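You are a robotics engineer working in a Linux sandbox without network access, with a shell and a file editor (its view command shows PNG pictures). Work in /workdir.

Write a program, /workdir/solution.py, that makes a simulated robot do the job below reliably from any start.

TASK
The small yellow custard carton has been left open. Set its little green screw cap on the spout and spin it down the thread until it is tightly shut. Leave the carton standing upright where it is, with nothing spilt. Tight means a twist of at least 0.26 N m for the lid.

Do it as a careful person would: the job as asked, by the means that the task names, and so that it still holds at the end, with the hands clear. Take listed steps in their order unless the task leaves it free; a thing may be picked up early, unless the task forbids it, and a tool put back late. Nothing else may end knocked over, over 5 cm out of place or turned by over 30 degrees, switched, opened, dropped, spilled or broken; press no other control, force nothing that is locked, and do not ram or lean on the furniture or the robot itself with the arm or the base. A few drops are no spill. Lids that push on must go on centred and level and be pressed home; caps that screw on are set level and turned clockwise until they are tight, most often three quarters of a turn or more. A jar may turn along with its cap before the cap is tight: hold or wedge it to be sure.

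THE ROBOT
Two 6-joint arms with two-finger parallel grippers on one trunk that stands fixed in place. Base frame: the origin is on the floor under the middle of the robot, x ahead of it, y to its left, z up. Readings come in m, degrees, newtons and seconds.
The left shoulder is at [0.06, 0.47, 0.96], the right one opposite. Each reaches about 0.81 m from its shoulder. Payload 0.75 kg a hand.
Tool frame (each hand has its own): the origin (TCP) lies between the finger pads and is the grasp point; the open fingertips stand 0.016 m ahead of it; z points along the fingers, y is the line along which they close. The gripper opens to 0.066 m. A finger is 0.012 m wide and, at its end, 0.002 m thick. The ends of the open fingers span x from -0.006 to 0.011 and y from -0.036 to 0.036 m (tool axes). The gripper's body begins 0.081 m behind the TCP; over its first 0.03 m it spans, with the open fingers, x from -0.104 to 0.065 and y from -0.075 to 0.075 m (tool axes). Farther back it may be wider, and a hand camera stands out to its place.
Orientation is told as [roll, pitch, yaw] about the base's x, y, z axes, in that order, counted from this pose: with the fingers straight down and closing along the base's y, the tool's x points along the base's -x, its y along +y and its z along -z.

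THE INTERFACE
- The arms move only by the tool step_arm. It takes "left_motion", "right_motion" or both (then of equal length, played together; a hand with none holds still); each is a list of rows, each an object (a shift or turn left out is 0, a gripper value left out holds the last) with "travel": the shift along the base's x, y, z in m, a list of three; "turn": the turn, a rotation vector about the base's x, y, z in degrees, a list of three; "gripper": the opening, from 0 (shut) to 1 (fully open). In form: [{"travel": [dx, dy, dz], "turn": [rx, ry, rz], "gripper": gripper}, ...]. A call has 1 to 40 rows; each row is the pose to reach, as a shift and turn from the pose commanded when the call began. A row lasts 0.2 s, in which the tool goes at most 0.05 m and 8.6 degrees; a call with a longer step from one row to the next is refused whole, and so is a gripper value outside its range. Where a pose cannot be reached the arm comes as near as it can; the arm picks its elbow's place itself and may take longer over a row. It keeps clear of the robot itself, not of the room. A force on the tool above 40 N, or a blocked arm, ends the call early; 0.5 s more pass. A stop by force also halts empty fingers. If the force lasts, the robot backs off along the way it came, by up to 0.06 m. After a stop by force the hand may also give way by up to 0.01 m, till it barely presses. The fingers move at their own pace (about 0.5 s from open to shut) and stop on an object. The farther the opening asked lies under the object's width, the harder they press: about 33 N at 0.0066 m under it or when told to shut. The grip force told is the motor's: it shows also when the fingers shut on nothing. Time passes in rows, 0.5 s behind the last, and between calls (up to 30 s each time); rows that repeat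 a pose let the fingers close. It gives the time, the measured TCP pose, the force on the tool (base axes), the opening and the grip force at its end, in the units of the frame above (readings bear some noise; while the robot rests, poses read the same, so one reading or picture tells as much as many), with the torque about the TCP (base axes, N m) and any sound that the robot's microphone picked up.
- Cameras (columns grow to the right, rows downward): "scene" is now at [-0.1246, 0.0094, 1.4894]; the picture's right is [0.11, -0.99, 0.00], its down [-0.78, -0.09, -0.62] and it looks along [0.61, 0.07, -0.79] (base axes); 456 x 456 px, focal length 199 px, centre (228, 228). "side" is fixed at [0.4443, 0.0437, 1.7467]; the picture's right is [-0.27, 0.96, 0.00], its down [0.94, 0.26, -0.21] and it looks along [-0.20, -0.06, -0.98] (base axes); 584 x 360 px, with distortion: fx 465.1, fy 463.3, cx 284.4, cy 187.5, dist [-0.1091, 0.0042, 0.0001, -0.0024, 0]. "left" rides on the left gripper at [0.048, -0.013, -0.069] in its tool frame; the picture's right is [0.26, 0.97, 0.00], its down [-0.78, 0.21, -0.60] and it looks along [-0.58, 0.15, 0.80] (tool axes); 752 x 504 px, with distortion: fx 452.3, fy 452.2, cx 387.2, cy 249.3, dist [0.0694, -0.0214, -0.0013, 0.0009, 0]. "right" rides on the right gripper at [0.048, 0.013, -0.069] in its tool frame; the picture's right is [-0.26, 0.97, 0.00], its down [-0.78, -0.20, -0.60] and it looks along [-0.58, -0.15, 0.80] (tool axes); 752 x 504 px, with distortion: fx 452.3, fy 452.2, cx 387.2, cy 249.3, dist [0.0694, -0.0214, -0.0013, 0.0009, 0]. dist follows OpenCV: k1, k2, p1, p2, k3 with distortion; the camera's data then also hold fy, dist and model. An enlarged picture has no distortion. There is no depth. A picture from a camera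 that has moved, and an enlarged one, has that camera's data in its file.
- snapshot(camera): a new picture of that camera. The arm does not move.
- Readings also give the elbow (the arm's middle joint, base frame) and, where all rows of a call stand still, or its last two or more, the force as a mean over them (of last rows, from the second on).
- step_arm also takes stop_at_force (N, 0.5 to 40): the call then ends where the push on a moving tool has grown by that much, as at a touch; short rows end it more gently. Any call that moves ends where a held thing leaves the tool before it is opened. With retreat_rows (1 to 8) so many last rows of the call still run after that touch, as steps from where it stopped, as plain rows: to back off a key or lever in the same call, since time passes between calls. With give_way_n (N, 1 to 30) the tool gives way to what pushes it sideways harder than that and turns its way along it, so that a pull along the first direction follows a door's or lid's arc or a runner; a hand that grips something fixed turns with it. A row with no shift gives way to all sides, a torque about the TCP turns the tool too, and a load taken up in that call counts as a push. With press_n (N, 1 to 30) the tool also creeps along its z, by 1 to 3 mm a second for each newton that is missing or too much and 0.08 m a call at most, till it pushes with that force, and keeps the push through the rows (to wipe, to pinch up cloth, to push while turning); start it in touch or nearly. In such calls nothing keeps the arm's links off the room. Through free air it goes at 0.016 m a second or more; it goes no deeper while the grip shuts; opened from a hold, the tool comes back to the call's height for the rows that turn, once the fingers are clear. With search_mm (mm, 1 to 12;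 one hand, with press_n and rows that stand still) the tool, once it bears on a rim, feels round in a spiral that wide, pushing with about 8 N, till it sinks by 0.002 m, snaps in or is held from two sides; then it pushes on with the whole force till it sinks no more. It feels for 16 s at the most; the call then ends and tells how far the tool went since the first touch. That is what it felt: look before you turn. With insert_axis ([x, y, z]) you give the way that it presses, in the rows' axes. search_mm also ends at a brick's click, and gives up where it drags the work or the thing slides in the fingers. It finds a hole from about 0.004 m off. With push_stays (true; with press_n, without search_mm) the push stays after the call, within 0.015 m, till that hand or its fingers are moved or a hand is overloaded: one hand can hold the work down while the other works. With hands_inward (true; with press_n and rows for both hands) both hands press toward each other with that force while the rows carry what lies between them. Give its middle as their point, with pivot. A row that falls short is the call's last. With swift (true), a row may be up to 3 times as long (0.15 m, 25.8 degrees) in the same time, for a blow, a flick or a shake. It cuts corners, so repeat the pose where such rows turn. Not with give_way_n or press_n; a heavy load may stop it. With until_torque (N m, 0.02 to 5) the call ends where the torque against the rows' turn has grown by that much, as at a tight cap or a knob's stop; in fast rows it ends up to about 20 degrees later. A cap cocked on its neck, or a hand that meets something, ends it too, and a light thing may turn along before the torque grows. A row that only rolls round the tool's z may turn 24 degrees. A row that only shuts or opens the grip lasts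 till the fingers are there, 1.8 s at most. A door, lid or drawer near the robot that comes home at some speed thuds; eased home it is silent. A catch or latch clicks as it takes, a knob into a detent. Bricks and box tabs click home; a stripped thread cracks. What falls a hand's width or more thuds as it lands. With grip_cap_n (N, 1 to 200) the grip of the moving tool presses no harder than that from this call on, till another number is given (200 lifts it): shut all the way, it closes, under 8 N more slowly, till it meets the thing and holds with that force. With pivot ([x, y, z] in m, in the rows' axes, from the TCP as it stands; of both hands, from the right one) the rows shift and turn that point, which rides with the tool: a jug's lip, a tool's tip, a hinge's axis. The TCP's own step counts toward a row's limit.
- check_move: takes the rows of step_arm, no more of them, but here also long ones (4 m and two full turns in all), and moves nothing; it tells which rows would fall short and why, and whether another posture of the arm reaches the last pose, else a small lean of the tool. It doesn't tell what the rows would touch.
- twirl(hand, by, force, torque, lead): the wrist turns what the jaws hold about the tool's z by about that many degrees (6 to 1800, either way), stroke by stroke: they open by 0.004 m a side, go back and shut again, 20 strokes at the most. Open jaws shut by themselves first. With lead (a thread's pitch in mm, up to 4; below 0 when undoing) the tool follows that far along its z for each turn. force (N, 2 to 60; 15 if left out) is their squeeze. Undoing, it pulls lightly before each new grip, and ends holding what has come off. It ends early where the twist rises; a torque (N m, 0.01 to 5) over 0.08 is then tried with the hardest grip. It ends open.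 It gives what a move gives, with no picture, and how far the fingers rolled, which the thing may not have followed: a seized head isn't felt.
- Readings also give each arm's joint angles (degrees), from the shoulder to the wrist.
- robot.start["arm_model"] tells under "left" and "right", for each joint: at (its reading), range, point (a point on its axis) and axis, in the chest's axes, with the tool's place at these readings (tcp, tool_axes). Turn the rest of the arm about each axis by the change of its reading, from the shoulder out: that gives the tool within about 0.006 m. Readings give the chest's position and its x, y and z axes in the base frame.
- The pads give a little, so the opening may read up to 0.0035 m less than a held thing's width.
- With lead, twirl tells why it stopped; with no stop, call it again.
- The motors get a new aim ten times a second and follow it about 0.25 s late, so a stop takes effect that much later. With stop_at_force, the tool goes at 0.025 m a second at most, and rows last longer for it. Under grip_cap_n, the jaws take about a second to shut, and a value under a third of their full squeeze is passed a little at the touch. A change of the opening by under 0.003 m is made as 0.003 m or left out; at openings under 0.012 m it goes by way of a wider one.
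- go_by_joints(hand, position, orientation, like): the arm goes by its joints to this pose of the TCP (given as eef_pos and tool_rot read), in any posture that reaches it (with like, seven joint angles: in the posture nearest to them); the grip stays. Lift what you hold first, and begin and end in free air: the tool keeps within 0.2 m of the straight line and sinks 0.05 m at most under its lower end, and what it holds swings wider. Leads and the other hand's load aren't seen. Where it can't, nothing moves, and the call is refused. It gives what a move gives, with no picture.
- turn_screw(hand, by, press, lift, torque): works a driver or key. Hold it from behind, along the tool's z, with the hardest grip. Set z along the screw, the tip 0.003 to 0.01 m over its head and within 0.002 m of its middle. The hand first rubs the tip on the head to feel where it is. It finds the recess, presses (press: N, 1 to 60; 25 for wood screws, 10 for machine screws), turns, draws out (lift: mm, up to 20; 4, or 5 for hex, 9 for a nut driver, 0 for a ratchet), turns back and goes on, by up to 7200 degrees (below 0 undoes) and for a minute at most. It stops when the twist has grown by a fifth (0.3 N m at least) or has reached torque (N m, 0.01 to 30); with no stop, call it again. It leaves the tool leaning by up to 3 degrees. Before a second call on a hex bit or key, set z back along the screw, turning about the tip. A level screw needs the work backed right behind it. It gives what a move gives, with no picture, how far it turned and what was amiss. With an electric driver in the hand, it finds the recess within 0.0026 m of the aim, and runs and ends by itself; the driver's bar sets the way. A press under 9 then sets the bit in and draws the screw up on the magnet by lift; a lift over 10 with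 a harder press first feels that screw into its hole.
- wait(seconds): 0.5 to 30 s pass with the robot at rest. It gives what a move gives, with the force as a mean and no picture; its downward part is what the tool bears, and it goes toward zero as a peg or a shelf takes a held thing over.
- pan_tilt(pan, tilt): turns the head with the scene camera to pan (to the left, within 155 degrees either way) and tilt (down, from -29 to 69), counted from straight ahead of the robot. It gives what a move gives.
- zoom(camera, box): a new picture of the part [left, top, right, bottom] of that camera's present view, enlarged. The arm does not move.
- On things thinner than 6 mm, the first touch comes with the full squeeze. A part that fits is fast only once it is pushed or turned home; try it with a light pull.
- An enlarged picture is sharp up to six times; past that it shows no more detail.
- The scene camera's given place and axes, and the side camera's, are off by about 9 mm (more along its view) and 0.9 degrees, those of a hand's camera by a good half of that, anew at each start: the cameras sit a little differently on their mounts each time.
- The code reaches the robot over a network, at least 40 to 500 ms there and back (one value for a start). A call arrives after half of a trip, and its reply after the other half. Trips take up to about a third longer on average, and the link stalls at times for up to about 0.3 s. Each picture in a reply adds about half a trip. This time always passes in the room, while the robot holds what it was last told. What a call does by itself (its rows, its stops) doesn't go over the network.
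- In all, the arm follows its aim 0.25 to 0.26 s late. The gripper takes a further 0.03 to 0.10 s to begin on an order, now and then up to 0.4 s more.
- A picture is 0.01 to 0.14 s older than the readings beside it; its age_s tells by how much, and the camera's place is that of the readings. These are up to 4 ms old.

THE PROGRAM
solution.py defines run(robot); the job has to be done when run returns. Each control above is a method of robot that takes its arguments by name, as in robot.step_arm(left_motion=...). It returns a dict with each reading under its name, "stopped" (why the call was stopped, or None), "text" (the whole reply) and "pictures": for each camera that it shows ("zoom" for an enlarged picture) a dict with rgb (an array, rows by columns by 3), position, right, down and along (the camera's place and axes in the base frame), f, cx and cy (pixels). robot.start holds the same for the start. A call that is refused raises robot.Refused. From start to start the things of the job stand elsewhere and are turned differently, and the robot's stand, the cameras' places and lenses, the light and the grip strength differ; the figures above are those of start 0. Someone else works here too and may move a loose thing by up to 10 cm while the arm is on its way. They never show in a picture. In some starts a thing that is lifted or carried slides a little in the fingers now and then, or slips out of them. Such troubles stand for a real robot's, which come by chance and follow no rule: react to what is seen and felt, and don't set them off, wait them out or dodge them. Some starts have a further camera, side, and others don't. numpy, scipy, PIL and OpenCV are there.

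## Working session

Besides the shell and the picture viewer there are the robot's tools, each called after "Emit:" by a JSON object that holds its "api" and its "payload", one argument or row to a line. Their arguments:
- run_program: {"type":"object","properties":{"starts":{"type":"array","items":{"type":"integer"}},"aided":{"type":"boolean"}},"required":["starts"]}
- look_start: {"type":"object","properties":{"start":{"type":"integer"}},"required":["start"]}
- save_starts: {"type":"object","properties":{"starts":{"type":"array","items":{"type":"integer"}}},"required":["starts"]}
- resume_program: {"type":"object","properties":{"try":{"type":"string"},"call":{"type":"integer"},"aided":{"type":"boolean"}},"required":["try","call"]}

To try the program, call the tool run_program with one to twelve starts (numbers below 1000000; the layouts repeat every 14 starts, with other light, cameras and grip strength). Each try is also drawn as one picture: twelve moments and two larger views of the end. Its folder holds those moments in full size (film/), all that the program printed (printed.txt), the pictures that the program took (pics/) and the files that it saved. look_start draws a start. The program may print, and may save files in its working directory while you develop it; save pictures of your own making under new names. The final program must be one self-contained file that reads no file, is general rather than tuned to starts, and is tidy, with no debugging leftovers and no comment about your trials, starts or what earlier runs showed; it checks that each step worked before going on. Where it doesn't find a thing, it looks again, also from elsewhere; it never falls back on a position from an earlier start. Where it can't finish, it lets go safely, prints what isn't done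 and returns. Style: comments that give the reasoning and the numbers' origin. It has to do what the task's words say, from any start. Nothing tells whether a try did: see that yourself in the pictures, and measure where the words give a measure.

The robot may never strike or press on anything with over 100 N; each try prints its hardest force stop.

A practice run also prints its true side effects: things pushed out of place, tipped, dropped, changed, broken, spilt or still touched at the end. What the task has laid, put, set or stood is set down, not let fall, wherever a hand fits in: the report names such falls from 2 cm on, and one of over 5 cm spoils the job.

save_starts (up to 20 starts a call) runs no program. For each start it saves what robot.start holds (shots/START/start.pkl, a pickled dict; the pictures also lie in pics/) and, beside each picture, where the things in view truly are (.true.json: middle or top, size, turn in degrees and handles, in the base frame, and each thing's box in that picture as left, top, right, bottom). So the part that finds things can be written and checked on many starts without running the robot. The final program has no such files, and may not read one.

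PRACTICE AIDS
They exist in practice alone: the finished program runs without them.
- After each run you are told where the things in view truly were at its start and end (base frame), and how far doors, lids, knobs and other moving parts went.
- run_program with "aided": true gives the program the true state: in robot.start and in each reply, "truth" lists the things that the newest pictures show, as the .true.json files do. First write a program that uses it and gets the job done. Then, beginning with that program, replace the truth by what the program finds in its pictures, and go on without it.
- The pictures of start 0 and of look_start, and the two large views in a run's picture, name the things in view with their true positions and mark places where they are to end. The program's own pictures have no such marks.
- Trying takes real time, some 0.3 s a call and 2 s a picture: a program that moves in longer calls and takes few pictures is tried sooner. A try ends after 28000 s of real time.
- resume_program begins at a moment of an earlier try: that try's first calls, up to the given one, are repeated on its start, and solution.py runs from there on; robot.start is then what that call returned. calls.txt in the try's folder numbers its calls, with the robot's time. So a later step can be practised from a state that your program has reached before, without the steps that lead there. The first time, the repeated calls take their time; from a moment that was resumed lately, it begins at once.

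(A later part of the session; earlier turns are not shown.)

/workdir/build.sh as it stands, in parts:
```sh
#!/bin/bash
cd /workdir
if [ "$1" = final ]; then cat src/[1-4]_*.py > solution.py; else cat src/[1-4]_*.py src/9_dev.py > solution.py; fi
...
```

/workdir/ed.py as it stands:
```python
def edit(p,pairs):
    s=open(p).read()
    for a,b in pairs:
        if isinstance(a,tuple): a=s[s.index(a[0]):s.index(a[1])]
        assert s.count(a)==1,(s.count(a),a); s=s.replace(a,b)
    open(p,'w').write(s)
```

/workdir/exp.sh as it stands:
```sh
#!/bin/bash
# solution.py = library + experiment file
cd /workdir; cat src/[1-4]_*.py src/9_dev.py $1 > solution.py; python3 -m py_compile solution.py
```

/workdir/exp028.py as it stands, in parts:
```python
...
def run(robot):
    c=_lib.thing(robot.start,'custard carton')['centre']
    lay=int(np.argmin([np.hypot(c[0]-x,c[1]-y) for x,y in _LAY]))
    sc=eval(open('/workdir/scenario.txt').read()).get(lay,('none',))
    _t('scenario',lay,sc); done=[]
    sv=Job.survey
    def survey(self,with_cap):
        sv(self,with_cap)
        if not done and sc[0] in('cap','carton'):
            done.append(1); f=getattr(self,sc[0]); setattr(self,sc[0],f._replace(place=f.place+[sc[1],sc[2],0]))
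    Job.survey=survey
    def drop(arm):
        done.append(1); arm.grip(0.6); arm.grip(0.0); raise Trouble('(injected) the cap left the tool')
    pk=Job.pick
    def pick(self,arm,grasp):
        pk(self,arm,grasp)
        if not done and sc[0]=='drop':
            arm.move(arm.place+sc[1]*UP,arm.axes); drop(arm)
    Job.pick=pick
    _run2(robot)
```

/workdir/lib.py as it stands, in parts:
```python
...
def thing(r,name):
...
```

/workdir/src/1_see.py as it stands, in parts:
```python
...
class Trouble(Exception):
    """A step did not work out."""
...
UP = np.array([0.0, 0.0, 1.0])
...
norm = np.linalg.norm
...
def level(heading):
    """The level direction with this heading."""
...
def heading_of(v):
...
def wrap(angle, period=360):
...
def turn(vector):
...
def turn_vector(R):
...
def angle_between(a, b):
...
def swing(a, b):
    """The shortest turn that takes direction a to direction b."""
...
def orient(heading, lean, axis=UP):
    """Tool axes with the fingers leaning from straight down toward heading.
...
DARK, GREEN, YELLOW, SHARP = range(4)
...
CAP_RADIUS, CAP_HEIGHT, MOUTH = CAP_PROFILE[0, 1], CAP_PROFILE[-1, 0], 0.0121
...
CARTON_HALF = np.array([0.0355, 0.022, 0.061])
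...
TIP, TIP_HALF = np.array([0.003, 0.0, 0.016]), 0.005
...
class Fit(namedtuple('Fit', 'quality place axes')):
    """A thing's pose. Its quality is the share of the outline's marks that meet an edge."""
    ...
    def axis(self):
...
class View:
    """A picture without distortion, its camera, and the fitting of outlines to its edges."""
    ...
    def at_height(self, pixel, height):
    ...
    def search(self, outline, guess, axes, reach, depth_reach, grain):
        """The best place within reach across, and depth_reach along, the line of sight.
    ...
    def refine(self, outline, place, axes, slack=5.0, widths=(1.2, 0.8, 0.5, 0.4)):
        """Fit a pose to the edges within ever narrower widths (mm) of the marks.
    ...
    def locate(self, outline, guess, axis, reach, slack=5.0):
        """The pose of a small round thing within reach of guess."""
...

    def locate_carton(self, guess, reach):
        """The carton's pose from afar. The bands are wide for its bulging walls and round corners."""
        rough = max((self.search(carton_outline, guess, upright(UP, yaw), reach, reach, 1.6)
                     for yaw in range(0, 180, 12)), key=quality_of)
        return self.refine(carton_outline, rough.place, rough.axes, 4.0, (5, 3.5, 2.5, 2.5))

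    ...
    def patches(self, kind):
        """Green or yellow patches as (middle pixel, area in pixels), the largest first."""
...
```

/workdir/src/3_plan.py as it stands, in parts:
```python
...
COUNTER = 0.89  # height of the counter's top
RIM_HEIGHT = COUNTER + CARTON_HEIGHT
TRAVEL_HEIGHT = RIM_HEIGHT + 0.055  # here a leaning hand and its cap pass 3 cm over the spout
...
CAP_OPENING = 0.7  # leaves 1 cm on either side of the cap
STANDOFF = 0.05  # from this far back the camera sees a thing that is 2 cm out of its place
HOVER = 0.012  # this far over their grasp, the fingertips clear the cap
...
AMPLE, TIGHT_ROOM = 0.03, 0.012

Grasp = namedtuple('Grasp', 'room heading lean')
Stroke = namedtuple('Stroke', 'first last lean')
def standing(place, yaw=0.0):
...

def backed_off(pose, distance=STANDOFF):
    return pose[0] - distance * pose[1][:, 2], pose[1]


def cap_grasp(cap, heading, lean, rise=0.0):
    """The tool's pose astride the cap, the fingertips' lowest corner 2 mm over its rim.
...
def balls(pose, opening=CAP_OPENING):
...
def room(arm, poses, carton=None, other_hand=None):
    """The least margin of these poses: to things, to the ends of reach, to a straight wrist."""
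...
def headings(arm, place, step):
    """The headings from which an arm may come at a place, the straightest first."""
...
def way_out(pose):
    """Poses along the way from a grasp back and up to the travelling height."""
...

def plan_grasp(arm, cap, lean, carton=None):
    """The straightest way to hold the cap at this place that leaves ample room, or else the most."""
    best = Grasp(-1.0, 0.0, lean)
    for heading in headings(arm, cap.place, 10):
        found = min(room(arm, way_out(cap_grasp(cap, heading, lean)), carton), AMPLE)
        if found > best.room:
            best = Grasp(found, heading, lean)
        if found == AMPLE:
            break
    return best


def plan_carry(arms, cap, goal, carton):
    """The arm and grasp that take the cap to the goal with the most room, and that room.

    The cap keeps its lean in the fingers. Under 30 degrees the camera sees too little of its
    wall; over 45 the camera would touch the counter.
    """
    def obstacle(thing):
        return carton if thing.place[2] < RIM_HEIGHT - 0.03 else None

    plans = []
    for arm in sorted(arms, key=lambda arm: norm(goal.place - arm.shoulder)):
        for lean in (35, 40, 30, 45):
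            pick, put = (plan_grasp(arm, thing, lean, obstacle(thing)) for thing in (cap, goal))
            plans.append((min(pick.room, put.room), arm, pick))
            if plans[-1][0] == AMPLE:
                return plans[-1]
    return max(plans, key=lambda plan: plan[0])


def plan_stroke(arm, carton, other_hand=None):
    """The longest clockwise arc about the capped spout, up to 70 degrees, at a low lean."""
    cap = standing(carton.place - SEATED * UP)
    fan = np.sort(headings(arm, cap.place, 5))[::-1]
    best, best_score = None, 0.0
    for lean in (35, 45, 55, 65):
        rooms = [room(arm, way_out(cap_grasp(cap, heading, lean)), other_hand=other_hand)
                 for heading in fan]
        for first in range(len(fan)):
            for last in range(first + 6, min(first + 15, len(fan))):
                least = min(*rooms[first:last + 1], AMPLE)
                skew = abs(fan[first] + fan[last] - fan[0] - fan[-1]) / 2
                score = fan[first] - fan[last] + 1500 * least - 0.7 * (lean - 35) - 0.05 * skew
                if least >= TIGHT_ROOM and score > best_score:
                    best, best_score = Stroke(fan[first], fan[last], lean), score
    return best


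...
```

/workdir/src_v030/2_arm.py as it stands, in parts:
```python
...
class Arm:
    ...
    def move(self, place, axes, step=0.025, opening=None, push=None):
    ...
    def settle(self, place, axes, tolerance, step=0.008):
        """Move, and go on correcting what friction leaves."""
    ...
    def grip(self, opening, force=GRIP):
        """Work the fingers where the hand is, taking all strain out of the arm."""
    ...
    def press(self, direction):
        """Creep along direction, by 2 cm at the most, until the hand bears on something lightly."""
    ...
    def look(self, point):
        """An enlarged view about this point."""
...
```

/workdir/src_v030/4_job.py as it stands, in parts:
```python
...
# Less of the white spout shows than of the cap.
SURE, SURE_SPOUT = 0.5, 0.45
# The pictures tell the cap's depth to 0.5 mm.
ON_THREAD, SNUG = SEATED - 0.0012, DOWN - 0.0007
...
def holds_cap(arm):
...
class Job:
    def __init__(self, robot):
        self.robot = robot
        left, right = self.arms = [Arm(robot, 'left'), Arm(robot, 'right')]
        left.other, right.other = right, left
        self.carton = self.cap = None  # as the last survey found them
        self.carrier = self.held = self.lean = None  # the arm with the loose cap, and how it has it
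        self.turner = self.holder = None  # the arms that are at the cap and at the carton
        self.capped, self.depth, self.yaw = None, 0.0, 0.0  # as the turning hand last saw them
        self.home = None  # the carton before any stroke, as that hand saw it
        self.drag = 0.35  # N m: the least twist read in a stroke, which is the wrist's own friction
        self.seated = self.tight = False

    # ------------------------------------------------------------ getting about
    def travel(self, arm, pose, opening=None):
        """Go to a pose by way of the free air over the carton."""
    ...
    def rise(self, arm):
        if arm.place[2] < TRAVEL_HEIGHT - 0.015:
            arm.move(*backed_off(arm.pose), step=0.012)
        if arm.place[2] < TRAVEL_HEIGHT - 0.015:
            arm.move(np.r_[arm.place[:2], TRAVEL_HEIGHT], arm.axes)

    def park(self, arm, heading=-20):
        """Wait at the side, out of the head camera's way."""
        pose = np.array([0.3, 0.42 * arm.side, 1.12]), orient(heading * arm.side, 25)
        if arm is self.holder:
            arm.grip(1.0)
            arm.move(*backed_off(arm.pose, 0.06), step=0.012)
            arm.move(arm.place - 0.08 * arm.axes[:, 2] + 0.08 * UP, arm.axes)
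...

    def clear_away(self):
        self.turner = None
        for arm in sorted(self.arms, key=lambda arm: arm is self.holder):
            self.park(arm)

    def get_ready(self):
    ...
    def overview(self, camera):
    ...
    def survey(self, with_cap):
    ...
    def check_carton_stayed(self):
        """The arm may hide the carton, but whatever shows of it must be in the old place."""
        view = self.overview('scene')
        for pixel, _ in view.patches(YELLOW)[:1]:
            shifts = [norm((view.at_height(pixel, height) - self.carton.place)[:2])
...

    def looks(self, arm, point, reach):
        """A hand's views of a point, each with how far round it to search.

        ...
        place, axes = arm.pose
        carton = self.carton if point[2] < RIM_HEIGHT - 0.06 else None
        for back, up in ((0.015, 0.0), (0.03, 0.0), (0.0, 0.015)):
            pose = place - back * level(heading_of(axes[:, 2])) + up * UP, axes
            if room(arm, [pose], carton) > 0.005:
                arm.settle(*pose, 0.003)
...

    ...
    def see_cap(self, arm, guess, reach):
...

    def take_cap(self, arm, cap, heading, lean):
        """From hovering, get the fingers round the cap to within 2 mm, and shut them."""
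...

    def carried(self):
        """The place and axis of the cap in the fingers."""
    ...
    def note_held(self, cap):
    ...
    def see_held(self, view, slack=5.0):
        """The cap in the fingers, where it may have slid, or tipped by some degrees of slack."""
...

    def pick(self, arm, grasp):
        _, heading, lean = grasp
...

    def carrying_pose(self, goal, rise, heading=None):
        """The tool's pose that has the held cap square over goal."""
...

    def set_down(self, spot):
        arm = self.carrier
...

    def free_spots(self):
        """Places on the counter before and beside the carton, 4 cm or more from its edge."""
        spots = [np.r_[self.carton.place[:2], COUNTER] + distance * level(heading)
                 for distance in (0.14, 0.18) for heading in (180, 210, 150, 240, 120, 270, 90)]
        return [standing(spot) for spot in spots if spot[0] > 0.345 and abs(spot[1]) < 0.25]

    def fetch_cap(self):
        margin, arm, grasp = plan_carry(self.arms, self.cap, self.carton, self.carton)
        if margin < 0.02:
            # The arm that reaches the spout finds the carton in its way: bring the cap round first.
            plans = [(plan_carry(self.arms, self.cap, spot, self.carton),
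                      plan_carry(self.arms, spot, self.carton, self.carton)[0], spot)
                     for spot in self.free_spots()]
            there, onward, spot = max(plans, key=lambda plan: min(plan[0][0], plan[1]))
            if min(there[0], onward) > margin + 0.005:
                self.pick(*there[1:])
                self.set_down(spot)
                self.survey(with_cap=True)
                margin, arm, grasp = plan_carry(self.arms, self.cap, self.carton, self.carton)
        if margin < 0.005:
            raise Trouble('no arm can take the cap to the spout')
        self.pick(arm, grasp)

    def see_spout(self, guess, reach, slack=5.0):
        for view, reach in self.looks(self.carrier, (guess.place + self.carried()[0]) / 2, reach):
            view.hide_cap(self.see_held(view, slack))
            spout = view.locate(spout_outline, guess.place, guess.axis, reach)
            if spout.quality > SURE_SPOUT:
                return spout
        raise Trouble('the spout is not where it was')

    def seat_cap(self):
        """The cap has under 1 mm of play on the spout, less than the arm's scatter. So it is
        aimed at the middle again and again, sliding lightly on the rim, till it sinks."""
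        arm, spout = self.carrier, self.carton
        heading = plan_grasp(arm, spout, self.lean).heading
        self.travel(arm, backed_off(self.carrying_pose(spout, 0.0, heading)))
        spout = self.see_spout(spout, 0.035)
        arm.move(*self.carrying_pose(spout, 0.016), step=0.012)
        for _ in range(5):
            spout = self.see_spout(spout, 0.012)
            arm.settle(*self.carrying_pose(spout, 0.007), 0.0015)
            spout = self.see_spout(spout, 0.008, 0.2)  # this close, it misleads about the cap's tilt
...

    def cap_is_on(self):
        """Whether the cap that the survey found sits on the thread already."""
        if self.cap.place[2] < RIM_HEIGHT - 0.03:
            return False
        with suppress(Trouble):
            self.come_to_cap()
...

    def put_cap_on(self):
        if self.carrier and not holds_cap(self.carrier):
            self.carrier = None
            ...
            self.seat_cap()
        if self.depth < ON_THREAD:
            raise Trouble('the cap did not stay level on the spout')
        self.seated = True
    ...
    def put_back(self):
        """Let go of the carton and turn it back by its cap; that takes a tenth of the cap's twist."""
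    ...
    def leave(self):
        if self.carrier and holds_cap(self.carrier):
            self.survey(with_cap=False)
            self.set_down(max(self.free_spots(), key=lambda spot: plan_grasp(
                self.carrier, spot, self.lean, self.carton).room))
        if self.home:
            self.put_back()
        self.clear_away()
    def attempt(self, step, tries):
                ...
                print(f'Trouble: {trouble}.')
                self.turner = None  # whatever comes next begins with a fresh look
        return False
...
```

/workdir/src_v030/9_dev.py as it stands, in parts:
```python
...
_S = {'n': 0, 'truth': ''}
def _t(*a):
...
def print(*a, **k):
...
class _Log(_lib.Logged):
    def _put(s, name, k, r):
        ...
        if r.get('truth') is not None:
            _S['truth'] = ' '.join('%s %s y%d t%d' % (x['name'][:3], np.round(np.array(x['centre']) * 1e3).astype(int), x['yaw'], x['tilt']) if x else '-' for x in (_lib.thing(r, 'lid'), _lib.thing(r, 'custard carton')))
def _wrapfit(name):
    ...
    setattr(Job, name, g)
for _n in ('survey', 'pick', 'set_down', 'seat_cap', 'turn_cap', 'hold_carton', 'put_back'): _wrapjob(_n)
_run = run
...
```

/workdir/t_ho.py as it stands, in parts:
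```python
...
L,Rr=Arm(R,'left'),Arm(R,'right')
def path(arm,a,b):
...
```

```bash
cd /workdir; cat > /tmp/ed1.py <<'EOF'
import sys; sys.path.insert(0,'/workdir')
from ed import edit
edit('/workdir/src/1_see.py', [
("""    def locate_carton(self, guess, reach):""", '''    def cap_poses(self, middle, reach):
        """The best fit for each way that a cap may lie: flat, leaning or on its side."""
        fits = []
        for tilt in (0, 30, 90, 150, 180):
            for heading in range(0, 360, 30 if tilt % 180 else 360):
                axes = turn(tilt * level(heading))
                fit = self.search(cap_outline, middle - CAP_HEIGHT / 2 * axes[:, 2], axes,
                                  reach, reach, 1.2)
                fit = self.refine(cap_outline, fit.place, fit.axes, 15.0, (3, 2, 1.2))
                fits.append(self.locate(cap_outline, fit.place, fit.axis, 0.004))
        return fits

    def locate_carton(self, guess, reach):'''),
])
edit('/workdir/src/3_plan.py', [
("""Grasp = namedtuple(""", """# The cap keeps its lean in the fingers. Under 30 degrees the camera sees too little of its
# wall to seat it; over 45 the camera would touch the counter, and under -25 the hand's bracket.
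LEANS, LEAST_LEAN = (35, 40, 30, 45), -25
# A fallen cap may have to be taken otherwise, even by its open end, and be put right first.
OTHER_LEANS = (15, 0, -20, -45, 220, 215, 210, 225, 135)

Grasp = namedtuple("""),
("""def backed_off(pose""", """def on_counter(cap):
    return cap.place[2] < RIM_HEIGHT - 0.04


def backed_off(pose"""),
(("def plan_grasp(", "def plan_stroke("), '''def plan_grasp(arm, cap, lean, carton=None):
    """The straightest way to hold the cap at this place that leaves ample room, or else the most.

    However the cap lies, the fingers close level and the hand stays off the counter; the limits
    allow for 7 degrees of error in the cap's axis.
    """
    best = Grasp(-1.0, 0.0, lean)
    for heading in headings(arm, cap.place, 10):
        pose = cap_grasp(cap, heading, lean)
        x, y, z = -pose[1][2]
        if abs(y) < 0.13 and LEAST_LEAN - 1 < heading_of([z, x]) < (52 if on_counter(cap) else 80):
            found = min(room(arm, way_out(pose), carton if on_counter(cap) else None), AMPLE)
            if found > best.room:
                best = Grasp(found, heading, lean)
            if found == AMPLE:
                break
    return best


def plan_put(arm, goal, lean, carton):
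    """The way to put down a cap that is held at this lean. It may land tilted by 20 degrees."""
    return plan_grasp(arm, goal, max(wrap(lean, 180), LEAST_LEAN), carton)


def plan_handover(giver, lean):
    """Where the giver holds a cap by its open end, and how the other hand takes the closed one.

    The pairs of fingers cross at right angles. Here all joints are far from their limits, and
    the hands are over the carton and short of the shelf.
    """
    cap = Fit(1.0, np.array([0.41, 0.0, 1.17]), turn(60 * level(90 - 75 * giver.side)))
    heading = 135 * giver.side + (0 if lean > 180 else 180)
    return cap, cap_grasp(cap, heading, lean), Grasp(AMPLE, -15 * giver.side, LEANS[0])


def plan_carry(arms, cap, goal, carton, leans=LEANS):
    """The arm and grasp that take the cap to the goal with the most room, and that room."""
    plans = []
    for arm in sorted(arms, key=lambda arm: norm(goal.place - arm.shoulder)):
        for lean in leans:
            pick = plan_grasp(arm, cap, lean, carton)
            last_arm, last_lean = (arm.other, LEANS[0]) if lean > 90 else (arm, lean)
            plans.append((min(pick.room, plan_put(last_arm, goal, last_lean, carton).room), arm, pick))
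            if plans[-1][0] == AMPLE:
                return plans[-1]
    return max(plans, key=lambda plan: plan[0])


def plan_views(arms, cap, carton):
    """The arm, and two poses from which it sees the cap from 40 degrees apart."""
    plans = []
    for arm in arms:
        for heading in headings(arm, cap.place, 10):
            poses = [backed_off(cap_grasp(cap, heading + aside, LEANS[0]), STANDOFF + 0.01)
                     for aside in (-20, 0, 20)]
            found = room(arm, [way for pose in poses for way in way_out(pose)],
                         carton if on_counter(cap) else None)
            plans.append((min(found, AMPLE), arm, poses[::2]))
    found, arm, poses = max(plans, key=lambda plan: plan[0])
    if found < 0.005:
        raise Trouble('there is no room to look at the cap')
    return arm, poses


'''),
])
edit('/workdir/src/4_job.py', [
("""        self.seated = self.tight = False
""", """        self.troubled = self.seated = self.tight = False
"""),
("""        if arm.place[2] < TRAVEL_HEIGHT - 0.015:
            arm.move(*backed_off(arm.pose), step=0.012)
""", """        if arm.place[2] < TRAVEL_HEIGHT - 0.015 or norm(arm.place - arm.other.place) < 0.07:
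            arm.move(*backed_off(arm.pose), step=0.012)
"""),
('''        """Wait at the side, out of the head camera's way."""
        pose = np.array([0.3, 0.42 * arm.side, 1.12]), orient(heading * arm.side, 25)
''', '''        """Wait at the side, out of the head camera's way. The cap stays over the counter."""
        x, y = (0.4, 0.3) if arm is self.carrier else (0.3, 0.42)
        pose = np.array([x, y * arm.side, 1.12]), orient(heading * arm.side, 25)
'''),
("key=lambda arm: arm is self.holder)", "key=lambda arm: arm in (self.holder, self.carrier))"),
(("        view = self.overview('scene')\n        for pixel", "    def looks("), '''        view, shifts, areas = self.overview('scene'), [], []
        for pixel, area in view.patches(YELLOW):
            shift = min(norm((view.at_height(pixel, height) - self.carton.place)[:2])
                        for height in np.linspace(COUNTER, RIM_HEIGHT, 8))
            if shift < 0.2:
                shifts.append(shift)
                areas.append(area)
        if shifts and np.average(shifts, weights=areas) > norm(CARTON_HALF[:2]) + 0.003:
            raise Trouble('the carton has been moved')

'''),
("""        carton = self.carton if point[2] < RIM_HEIGHT - 0.06 else None
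        for back, up in ((0.015, 0.0), (0.03, 0.0), (0.0, 0.015)):
            pose = place - back * level(heading_of(axes[:, 2])) + up * UP, axes
""", """        carton = self.carton if on_counter(standing(point)) else None
        for back, up in ((0.015, 0.0), (0.03, 0.0), (0.0, 0.015)):
            pose = place + back * axes @ level(0) * 0.8 - back * 0.6 * axes[:, 2] + up * UP, axes
"""),
("""    def take_cap(self""", '''    def inspect_cap(self):
        """Find how the cap lies, for it may have fallen. Its outline fits as well when it is
        mirrored in the line of sight, so it takes two views."""
        arm, poses = plan_views(self.arms, self.cap, self.carton)
        self.travel(arm, poses[0], CAP_OPENING)
        for pose in poses:
            arm.settle(*pose, 0.003, step=0.012)
            middle = self.cap.place + CAP_HEIGHT / 2 * UP
            for view, reach in self.looks(arm, middle, 0.035):
                fits = view.cap_poses(middle, reach)
                if max(map(quality_of, fits)) > SURE_LOOSE:
                    break
            if pose is poses[0]:
                first_fits = fits
        pairs = [(first.quality + second.quality, second) for first in first_fits for second in fits
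                 if angle_between(first.axis, second.axis) < 12]
        quality, cap = max(pairs, key=lambda pair: pair[0], default=(0.0, None))
        self.park(arm)
        if quality < 2 * SURE_LOOSE:
            raise Trouble('it does not show how the cap lies')
        self.cap = cap

    def take_cap(self'''),
("SURE, SURE_SPOUT = 0.5, 0.45\n", "SURE, SURE_SPOUT, SURE_LOOSE = 0.5, 0.45, 0.6\n"),
(("    def pick(self", "    def carrying_pose("), '''    def cap_has_slid(self):
        """Whether the fingertips, which took the middle of the cap's wall, are near its end."""
        return abs((TIP - self.held[0]) @ self.held[1] - CAP_HEIGHT / 2) > 0.004

    def pick(self, arm, grasp):
        """Take the cap from where it lies, or from the other hand."""
        _, heading, lean = grasp
        self.travel(arm, backed_off(cap_grasp(self.cap, heading, lean)), CAP_OPENING)
        cap = self.see_cap(arm, self.cap, 0.035)
        arm.settle(*cap_grasp(cap, heading, lean, HOVER), 0.003, step=0.012)
        cap = self.take_cap(arm, self.see_cap(arm, cap, 0.012), heading, lean)
        giver, self.carrier, self.lean = self.carrier, arm, lean
        self.note_held(cap)
        if giver:
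            self.park(giver)
        else:
            arm.move(arm.place + 0.015 * UP, arm.axes, step=0.008)
        self.see_held(arm.look(self.carried()[0]))
        if self.cap_has_slid():
            self.set_down()
            raise Trouble('the cap has slid in the fingers')

    def hand_over(self):
        giver = self.carrier
        self.cap, pose, grasp = plan_handover(giver, self.lean)
        self.park(giver)
        giver.move(giver.place + 0.05 * UP, giver.axes)
        giver.settle(*pose, 0.005, step=0.025)
        self.cap = self.cap._replace(place=self.carried()[0])
        self.pick(giver.other, grasp)

'''),
(("    def set_down(self", "    def see_spout("), '''    def free_spots(self):
        """Places on the counter before and beside the carton, 4 cm or more from its edge."""
        spots = [np.r_[self.carton.place[:2], COUNTER] + distance * level(heading)
                 for distance in (0.14, 0.18) for heading in (180, 210, 150, 240, 120, 270, 90)]
        return [standing(spot) for spot in spots if spot[0] > 0.345 and abs(spot[1]) < 0.25]

    def set_down(self, spot=None):
        """Put the cap on the counter, at this spot or else where there is most room."""
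        arm = self.carrier
        puts = [(plan_put(arm, spot, self.lean, self.carton), spot)
                for spot in ([spot] if spot else self.free_spots())]
        (_, heading, lean), spot = max(puts, key=lambda put: put[0].room)
        axes = orient(heading, lean)
        place = spot.place + 0.02 * UP - axes @ (self.held[0] + CAP_HEIGHT / 2 * self.held[1])
        self.travel(arm, backed_off((place, axes), 0.03))
        arm.settle(place, axes, 0.003, step=0.012)
        for _ in range(2):
            arm.press(-UP)
        arm.grip(CAP_OPENING)
        self.carrier = None

    def free_hands(self):
        if self.carrier and holds_cap(self.carrier):
            self.survey(with_cap=False)
            self.set_down()
        self.carrier = None

    def shift_cap(self, margin):
        """Stand the cap on a spot from which it gets to the spout with more margin, if any."""
        spots = self.free_spots()
        onward = [plan_carry(self.arms, spot, self.carton, self.carton)[0] for spot in spots]
        for leans in (LEANS, OTHER_LEANS):
            plans = [plan_carry(self.arms, self.cap, spot, self.carton, leans) for spot in spots]
            margins = np.minimum(onward, [plan[0] for plan in plans])
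            if margins.max() > max(margin, 0) + 0.005:
                self.pick(*plans[margins.argmax()][1:])
                if self.lean > 90:
                    self.hand_over()
                self.set_down(spots[margins.argmax()])
                self.survey(with_cap=True)
                return
            if margin >= 0.005:
                return

    def fetch_cap(self):
        margin = plan_carry(self.arms, self.cap, self.carton, self.carton)[0]
        if margin < 0.02:  # the carton is in the way of the arm that reaches the spout, or it has fallen
            self.shift_cap(margin)
        margin, arm, grasp = plan_carry(self.arms, self.cap, self.carton, self.carton)
        if margin < 0.005:
            raise Trouble('no arm can take the cap to the spout')
        self.pick(arm, grasp)

'''),
("""        spout = self.see_spout(spout, 0.035)
""", """        spout = self.see_spout(spout, 0.035)
        if self.cap_has_slid():
            self.set_down()
            raise Trouble('the cap has slid in the fingers')
"""),
("""        if self.cap.place[2] < RIM_HEIGHT - 0.03:
            return False
""", """        if on_counter(self.cap) or angle_between(self.cap.axis, UP) > 12:
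            return False
"""),
(("        if self.carrier and not holds_cap(self.carrier):", "        if self.depth < ON_THREAD:\n            raise Trouble('the cap did not stay"), '''        self.free_hands()
        self.survey(with_cap=True)
        if self.troubled:
            self.inspect_cap()
        if not self.cap_is_on():
            self.fetch_cap()
            self.seat_cap()
'''),
(("        if self.carrier and holds_cap(self.carrier):\n            self.survey(with_cap=False)\n            self.set_down(max", "        if self.home:\n            self.put_back()"), """        self.free_hands()
"""),
("""                self.turner = None  # whatever""", """                self.troubled = True
                self.turner = None  # whatever"""),
])
EOF
python3 /tmp/ed1.py && ./build.sh && cat > t_ho3.py <<'EOF'
exec(open('t_ho.py').read().split('for P in')[0])
L.other,Rr.other=Rr,L
for gv in (L,Rr):
    tk=gv.other
    for lean in (210,225,135):
        cap,pose,gr=plan_handover(gv,lean)
        print(gv.hand,lean,cap.axis*10,path(gv,(np.array([0.4,0.3*gv.side,1.17]),orient(-20*gv.side,25)),pose))
    B=cap_grasp(cap,gr.heading,gr.lean); a,b=balls(pose,0.4),balls(B); print('  apart',(norm(a[:,None,:3]-b[:,:3],axis=2)-a[:,3:]-b[:,3]).min(),pose[1][:,1]@B[1][:,1])
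    print('  B',path(tk,(np.array([0.3,0.42*tk.side,1.12]),orient(-20*tk.side,25)),backed_off(B)))
    for h in (-100,-50,0): print('  Bback',path(tk,(np.array([0.38,0.1*tk.side,1.078]),orient(h*tk.side,35)),B))
EOF
python3 t_ho3.py
```

```text
1550 solution.py
left 210 [ 2.2 -8.4  5. ] end [ 37.  17.  88. 105.  55.  95.] minbend 55 maxroll 105/96 maxstep 5 low 1.058 room 0.087
left 225 [ 2.2 -8.4  5. ] end [ 36.  19.  74.  80.  60. 118.] minbend 60 maxroll 80/118 maxstep 5 low 1.088 room 0.075
left 135 [ 2.2 -8.4  5. ] end [ 35.  20.  72.  79.  61. -61.] minbend 56 maxroll 79/61 maxstep 6 low 1.108 room 0.061
  apart 0.010868749271808763 7.473233368022844e-13
  B end [47. 10. 61. 14. 63. 77.] minbend 63 maxroll 15/77 maxstep 8 low 1.107 room 0.065
  Bback end [48. 16. 59. 14. 58. 77.] minbend 56 maxroll 38/77 maxstep 7 low 1.064 room 0.056
  Bback end [48. 16. 59. 14. 58. 77.] minbend 52 maxroll 14/77 maxstep 5 low 1.065 room 0.056
  Bback end [48. 16. 59. 14. 58. 77.] minbend 58 maxroll 31/77 maxstep 4 low 1.067 room 0.056
right 210 [2.2 8.4 5. ] end [ 37.  17.  88. 105.  55.  95.] minbend 55 maxroll 105/96 maxstep 5 low 1.058 room 0.087
right 225 [2.2 8.4 5. ] end [ 36.  19.  74.  80.  60. 118.] minbend 60 maxroll 80/118 maxstep 5 low 1.088 room 0.075
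right 135 [2.2 8.4 5. ] end [ 35.  20.  72.  79.  61. -61.] minbend 56 maxroll 79/61 maxstep 6 low 1.108 room 0.061
  apart 0.010868749271818575 -7.46823736441087e-13
  B end [47. 10. 61. 14. 63. 77.] minbend 63 maxroll 15/77 maxstep 8 low 1.107 room 0.065
  Bback end [48. 16. 59. 14. 58. 77.] minbend 56 maxroll 38/77 maxstep 7 low 1.064 room 0.056
  Bback end [48. 16. 59. 14. 58. 77.] minbend 52 maxroll 14/77 maxstep 5 low 1.065 room 0.056
  Bback end [48. 16. 59. 14. 58. 77.] minbend 58 maxroll 31/77 maxstep 4 low 1.067 room 0.056
```

```bash
cd /workdir; python3 - <<'EOF'
from ed import edit
edit('src/4_job.py',[("norm(arm.place - arm.other.place) < 0.07","norm(arm.place - arm.other.place) < 0.1")])
edit('src/9_dev.py',[("for _n in ('survey', 'pick',","""def _wrapposes():
    f = View.cap_poses
    def g(self, *a, **k):
        _S['d'] = _S.get('d', 0) + 1
        r = f(self, *a, **k); _S['d'] -= 1; seen = []
        for x in sorted(r, key=quality_of)[::-1]:
            if all(angle_between(x.axis, y.axis) > 10 for y in seen): seen.append(x)
        _t('    poses', ' | '.join('q%.2f t%d h%d' % (x.quality, angle_between(x.axis, UP), heading_of(x.axis)) for x in seen[:5]), seen[0].place * 1e3, _S['truth'])
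        return r
    View.cap_poses = g
    f2 = Job.inspect_cap
    def h(self):
        f2(self); _t('    INSPECTED t%d h%d' % (angle_between(self.cap.axis, UP), heading_of(self.cap.axis)), self.cap.place * 1e3, _S['truth'])
    Job.inspect_cap = h
_wrapposes()
for _n in ('survey', 'hand_over', 'shift_cap', 'pick',""")])
EOF
cat >> t_ho3.py <<'EOF'
for lean in (210,225,135):
    cap,pose,gr=plan_handover(L,lean); pk=(np.array([0.3,0.42,1.12]),orient(-20,25))
    print(lean,norm(turn_vector(pose[1]@pk[1].T)),path(L,pk,backed_off(pose)))
EOF
python3 t_ho3.py | tail -3
cat > exp032.py <<'EOF'

# ---- fault injection (practice only)
_LAY=[(.43,.09),(.527,-.032),(.439,.1),(.453,.124),(.473,.087),(.437,.167),(.485,.07),(.393,.188),(.426,.192),(.544,.113),(.448,.122),(.408,.185),(.405,.054),(.528,.161)]
_run2=run
def run(robot):
    c=_lib.thing(robot.start,'custard carton')['centre']
    lay=int(np.argmin([np.hypot(c[0]-x,c[1]-y) for x,y in _LAY]))
    todo=list(eval(open('/workdir/scenario.txt').read()).get(lay,[]))
    _t('scenario',lay,todo)
    def drop(arm,sc):
        _t('INJECT',sc); arm.grip(0.7); robot.wait(seconds=2); arm.grip(0.7); raise Trouble('(injected %s) the cap left the tool'%(sc,))
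    sv=Job.seat_cap
    def seat_cap(self):
        arm=self.carrier
        if not todo: return sv(self)
        sc=todo.pop(0)
        if sc[0]=='flip':   # x, y
            self.park(arm); arm.move(arm.place+0.05*UP,arm.axes)
            pose=plan_handover(arm,215)[1]; arm.move(*pose)
            ax=swing(pose[1]@self.held[1],-UP); ax=turn(turn_vector(ax)*0.5)@pose[1]
            arm.move(np.array([sc[1],sc[2],1.17]),ax); arm.move(np.array([sc[1],sc[2],1.09]),ax)
            _t('INJECT',sc); arm.grip(0.7); arm.move(np.array([sc[1],sc[2],1.17]),ax); arm.move(*backed_off(pose)); raise Trouble('(injected %s)'%(sc,))
        if sc[0]=='side':   # x, y, heading aside
            spot=standing([sc[1],sc[2],COUNTER]); h=heading_of(spot.place-arm.shoulder)+sc[3]; axes=orient(h,self.lean-85)
            self.travel(arm,(spot.place+0.07*UP,axes)); arm.settle(spot.place+0.045*UP,axes,0.003); drop(arm,sc)
        if sc[0]=='spout':  # offset heading, offset, height
            spout=self.carton; heading=plan_grasp(arm,spout,self.lean).heading
            self.travel(arm,backed_off(self.carrying_pose(spout,0.0,heading)))
            spout=self.see_spout(spout,0.035); arm.move(*self.carrying_pose(spout,0.016),step=0.012); spout=self.see_spout(spout,0.012)
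            arm.settle(*self.carrying_pose(spout._replace(place=spout.place+sc[2]*level(sc[1])),sc[3]),0.0015); drop(arm,sc)
    Job.seat_cap=seat_cap
    job=Job(_Log(robot))
    def work():
        if min(arm.calibration for arm in job.arms) < SURE: job.get_ready()
        job.put_cap_on(); job.clear_away()
    print('done' if job.attempt(work,len(todo)+4) else 'FAILED')
EOF
cat > scenario.txt <<'EOF'
{5:[('flip',0.40,0.0)],0:[('side',0.40,-0.08,-70)],2:[('spout',200,0.012,0.012)],3:[('spout',20,0.012,0.012)]}
EOF
./exp.sh exp032.py
```

```text
210 164.64031184378717 end [ 32.  12.  96. 104.  61.  94.] minbend 61 maxroll 104/94 maxstep 5 low 1.055 room 0.087
225 155.96932981748577 end [ 30.  15.  79.  81.  66. 116.] minbend 66 maxroll 81/116 maxstep 6 low 1.097 room 0.066
135 79.99071784154391 end [ 30.  15.  77.  80.  66. -62.] minbend 61 maxroll 80/62 maxstep 6 low 1.105 room 0.056
```

Emit:
{"api": "run_program", "payload": {
  "starts": [5,0,2,3],
  "aided": true
}}

```text
start 5: the program ran to its end; ended at 233 s after 131 calls; force stops 0; side effects: none; picture: runs/032_start5/film.png
truly, at the start (base frame, m): custard carton middle [0.437, 0.167, 0.956], turned 127.0 degrees; mug middle [0.61, 0.181, 1.294], turned -129.0 degrees; mug middle [0.613, 0.345, 1.294], turned -120.0 degrees; mug middle [0.609, 0.013, 1.294], turned -122.0 degrees; soup bowl middle [0.668, -0.358, 1.281], turned -90.0 degrees; lid middle [0.41, -0.1, 0.895], turned 90.0 degrees; fruit bowl middle [0.55, 0.45, 0.932], turned 90.0 degrees
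truly, at the end (base frame, m): custard carton middle [0.437, 0.167, 0.956], turned 126.0 degrees; lid middle [0.437, 0.167, 1.024], turned -165.0 degrees; fruit bowl middle [0.55, 0.45, 0.932], turned 90.0 degrees; mug middle [0.613, 0.345, 1.294], turned -120.0 degrees; soup bowl middle [0.668, -0.358, 1.281], turned -90.0 degrees; mug middle [0.61, 0.181, 1.294], turned -129.0 degrees; cake plate middle [0.681, 0.572, 1.26], turned -81.0 degrees; cake plate middle [0.681, 0.572, 1.269], turned -58.0 degrees; cake plate middle [0.681, 0.572, 1.279], turned -35.0 degrees; cake plate middle [0.681, 0.572, 1.288], turned -12.0 degrees; cake plate middle [0.681, 0.572, 1.297], turned 11.0 degrees; dresser top drawer middle [0.482, -0.342, 0.739], slid to 0.0 (shut 0.0, open 0.3)
truly, parts that move: dresser top drawer slides from 0 (shut) to 300 (open) mm: 0 at the start, 0 to 0 on the way, 0 at the end; dresser third drawer slides from 0 (shut) to 300 (open) mm: 0 at the start, 0 to 0 on the way, 0 at the end; dresser right door turns from 0 (shut) to 100 (open) degrees: 0 at the start, 0 to 0 on the way, 0 at the end
Trouble: (injected ('flip', 0.4, 0.0)).
The cap sits 4.6 mm deep on the spout.
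done

start 0: the program ran to its end; ended at 39 s after 24 calls; force stops 0; side effects: passata carton/cap is still touched; picture: runs/032_start0/film.png
truly, at the start (base frame, m): custard carton middle [0.43, 0.09, 0.956], turned -17.0 degrees; lid middle [0.41, -0.05, 0.895], turned 90.0 degrees; mug middle [0.609, 0.063, 1.294], turned -122.0 degrees; mug middle [0.61, 0.231, 1.294], turned -129.0 degrees; soup bowl middle [0.664, -0.107, 1.281], turned -89.0 degrees; apple middle [0.66, -0.1, 0.923], turned -170.0 degrees; apple middle [0.66, 0.1, 0.92], turned 90.0 degrees; apple middle [0.66, 0.0, 0.92], turned 140.0 degrees
truly, at the end (base frame, m): custard carton middle [0.43, 0.09, 0.956], turned -17.0 degrees; lid middle [0.289, 0.053, 1.013], turned -24.0 degrees; apple middle [0.66, 0.0, 0.92], turned 140.0 degrees; apple middle [0.66, 0.1, 0.92], turned 90.0 degrees; apple middle [0.66, -0.1, 0.923], turned -170.0 degrees; soup bowl middle [0.668, -0.308, 1.281], turned -90.0 degrees; mug middle [0.609, 0.063, 1.294], turned -122.0 degrees
truly, parts that move: dresser top drawer slides from 0 (shut) to 300 (open) mm: 0 at the start, 0 to 0 on the way, 0 at the end; dresser third drawer slides from 0 (shut) to 300 (open) mm: 0 at the start, 0 to 0 on the way, 0 at the end
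Trouble: the left arm fell short of its goal.
Trouble: the left arm fell short of its goal.
Trouble: the left arm fell short of its goal.
Trouble: the left arm fell short of its goal.
Trouble: the left arm fell short of its goal.
FAILED

start 2: the program ran to its end; ended at 187 s after 124 calls; force stops 0; side effects: none; picture: runs/032_start2/film.png
truly, at the start (base frame, m): custard carton middle [0.439, 0.1, 0.956], turned 89.0 degrees; lid middle [0.41, -0.05, 0.895], turned 90.0 degrees; mug middle [0.609, 0.063, 1.294], turned -122.0 degrees; soup bowl middle [0.664, -0.107, 1.281], turned -89.0 degrees; fruit bowl middle [0.55, 0.5, 0.932], turned 90.0 degrees; apple middle [0.66, -0.1, 0.923], turned -170.0 degrees; apple middle [0.66, 0.0, 0.92], turned 140.0 degrees
truly, at the end (base frame, m): custard carton middle [0.439, 0.1, 0.956], turned 88.0 degrees; fruit bowl middle [0.55, 0.5, 0.932], turned 90.0 degrees; mug middle [0.613, 0.395, 1.294], turned -120.0 degrees; lid middle [0.439, 0.1, 1.024], turned -121.0 degrees; mug middle [0.61, 0.231, 1.294], turned -129.0 degrees; soup bowl middle [0.668, -0.308, 1.281], turned -90.0 degrees
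truly, parts that move: dresser top drawer slides from 0 (shut) to 300 (open) mm: 0 at the start, 0 to 0 on the way, 0 at the end; dresser third drawer slides from 0 (shut) to 300 (open) mm: 0 at the start, 0 to 0 on the way, 0 at the end; dresser right door turns from 0 (shut) to 100 (open) degrees: 0 at the start, 0 to 0 on the way, 0 at the end
Trouble: (injected ('spout', 200, 0.012, 0.012)) the cap left the tool.
The cap sits 4.7 mm deep on the spout.
done

start 3: the program ran to its end; ended at 65 s after 40 calls; force stops 0; side effects: none; picture: runs/032_start3/film.png
truly, at the start (base frame, m): custard carton middle [0.453, 0.124, 0.956], turned -63.0 degrees; lid middle [0.41, -0.1, 0.895], turned 90.0 degrees; mug middle [0.61, 0.181, 1.294], turned -129.0 degrees; mug middle [0.609, 0.013, 1.294], turned -122.0 degrees; mug middle [0.613, 0.345, 1.294], turned -120.0 degrees; fruit bowl middle [0.55, 0.45, 0.932], turned 90.0 degrees; soup bowl middle [0.664, -0.157, 1.281], turned -89.0 degrees; apple middle [0.66, -0.05, 0.92], turned 140.0 degrees; apple middle [0.66, -0.15, 0.923], turned -170.0 degrees; apple middle [0.66, 0.05, 0.92], turned 90.0 degrees
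truly, at the end (base frame, m): custard carton middle [0.453, 0.124, 0.956], turned -63.0 degrees; fruit bowl middle [0.55, 0.45, 0.932], turned 90.0 degrees; mug middle [0.613, 0.345, 1.294], turned -120.0 degrees; soup bowl middle [0.668, -0.358, 1.281], turned -90.0 degrees; mug middle [0.61, 0.181, 1.294], turned -129.0 degrees; cake plate middle [0.681, 0.572, 1.26], turned -81.0 degrees; dresser top drawer middle [0.482, -0.342, 0.739], slid to 0.0 (shut 0.0, open 0.3); cake plate middle [0.681, 0.572, 1.269], turned -58.0 degrees; cake plate middle [0.681, 0.572, 1.279], turned -35.0 degrees; cake plate middle [0.681, 0.572, 1.288], turned -12.0 degrees; cake plate middle [0.681, 0.572, 1.297], turned 11.0 degrees
truly, parts that move: dresser top drawer slides from 0 (shut) to 300 (open) mm: 0 at the start, 0 to 0 on the way, 0 at the end; dresser third drawer slides from 0 (shut) to 300 (open) mm: 0 at the start, 0 to 0 on the way, 0 at the end
Trouble: (injected ('spout', 20, 0.012, 0.012)) the cap left the tool.
Trouble: there is no room to look at the cap.
Trouble: there is no room to look at the cap.
Trouble: there is no room to look at the cap.
Trouble: there is no room to look at the cap.
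FAILED
```

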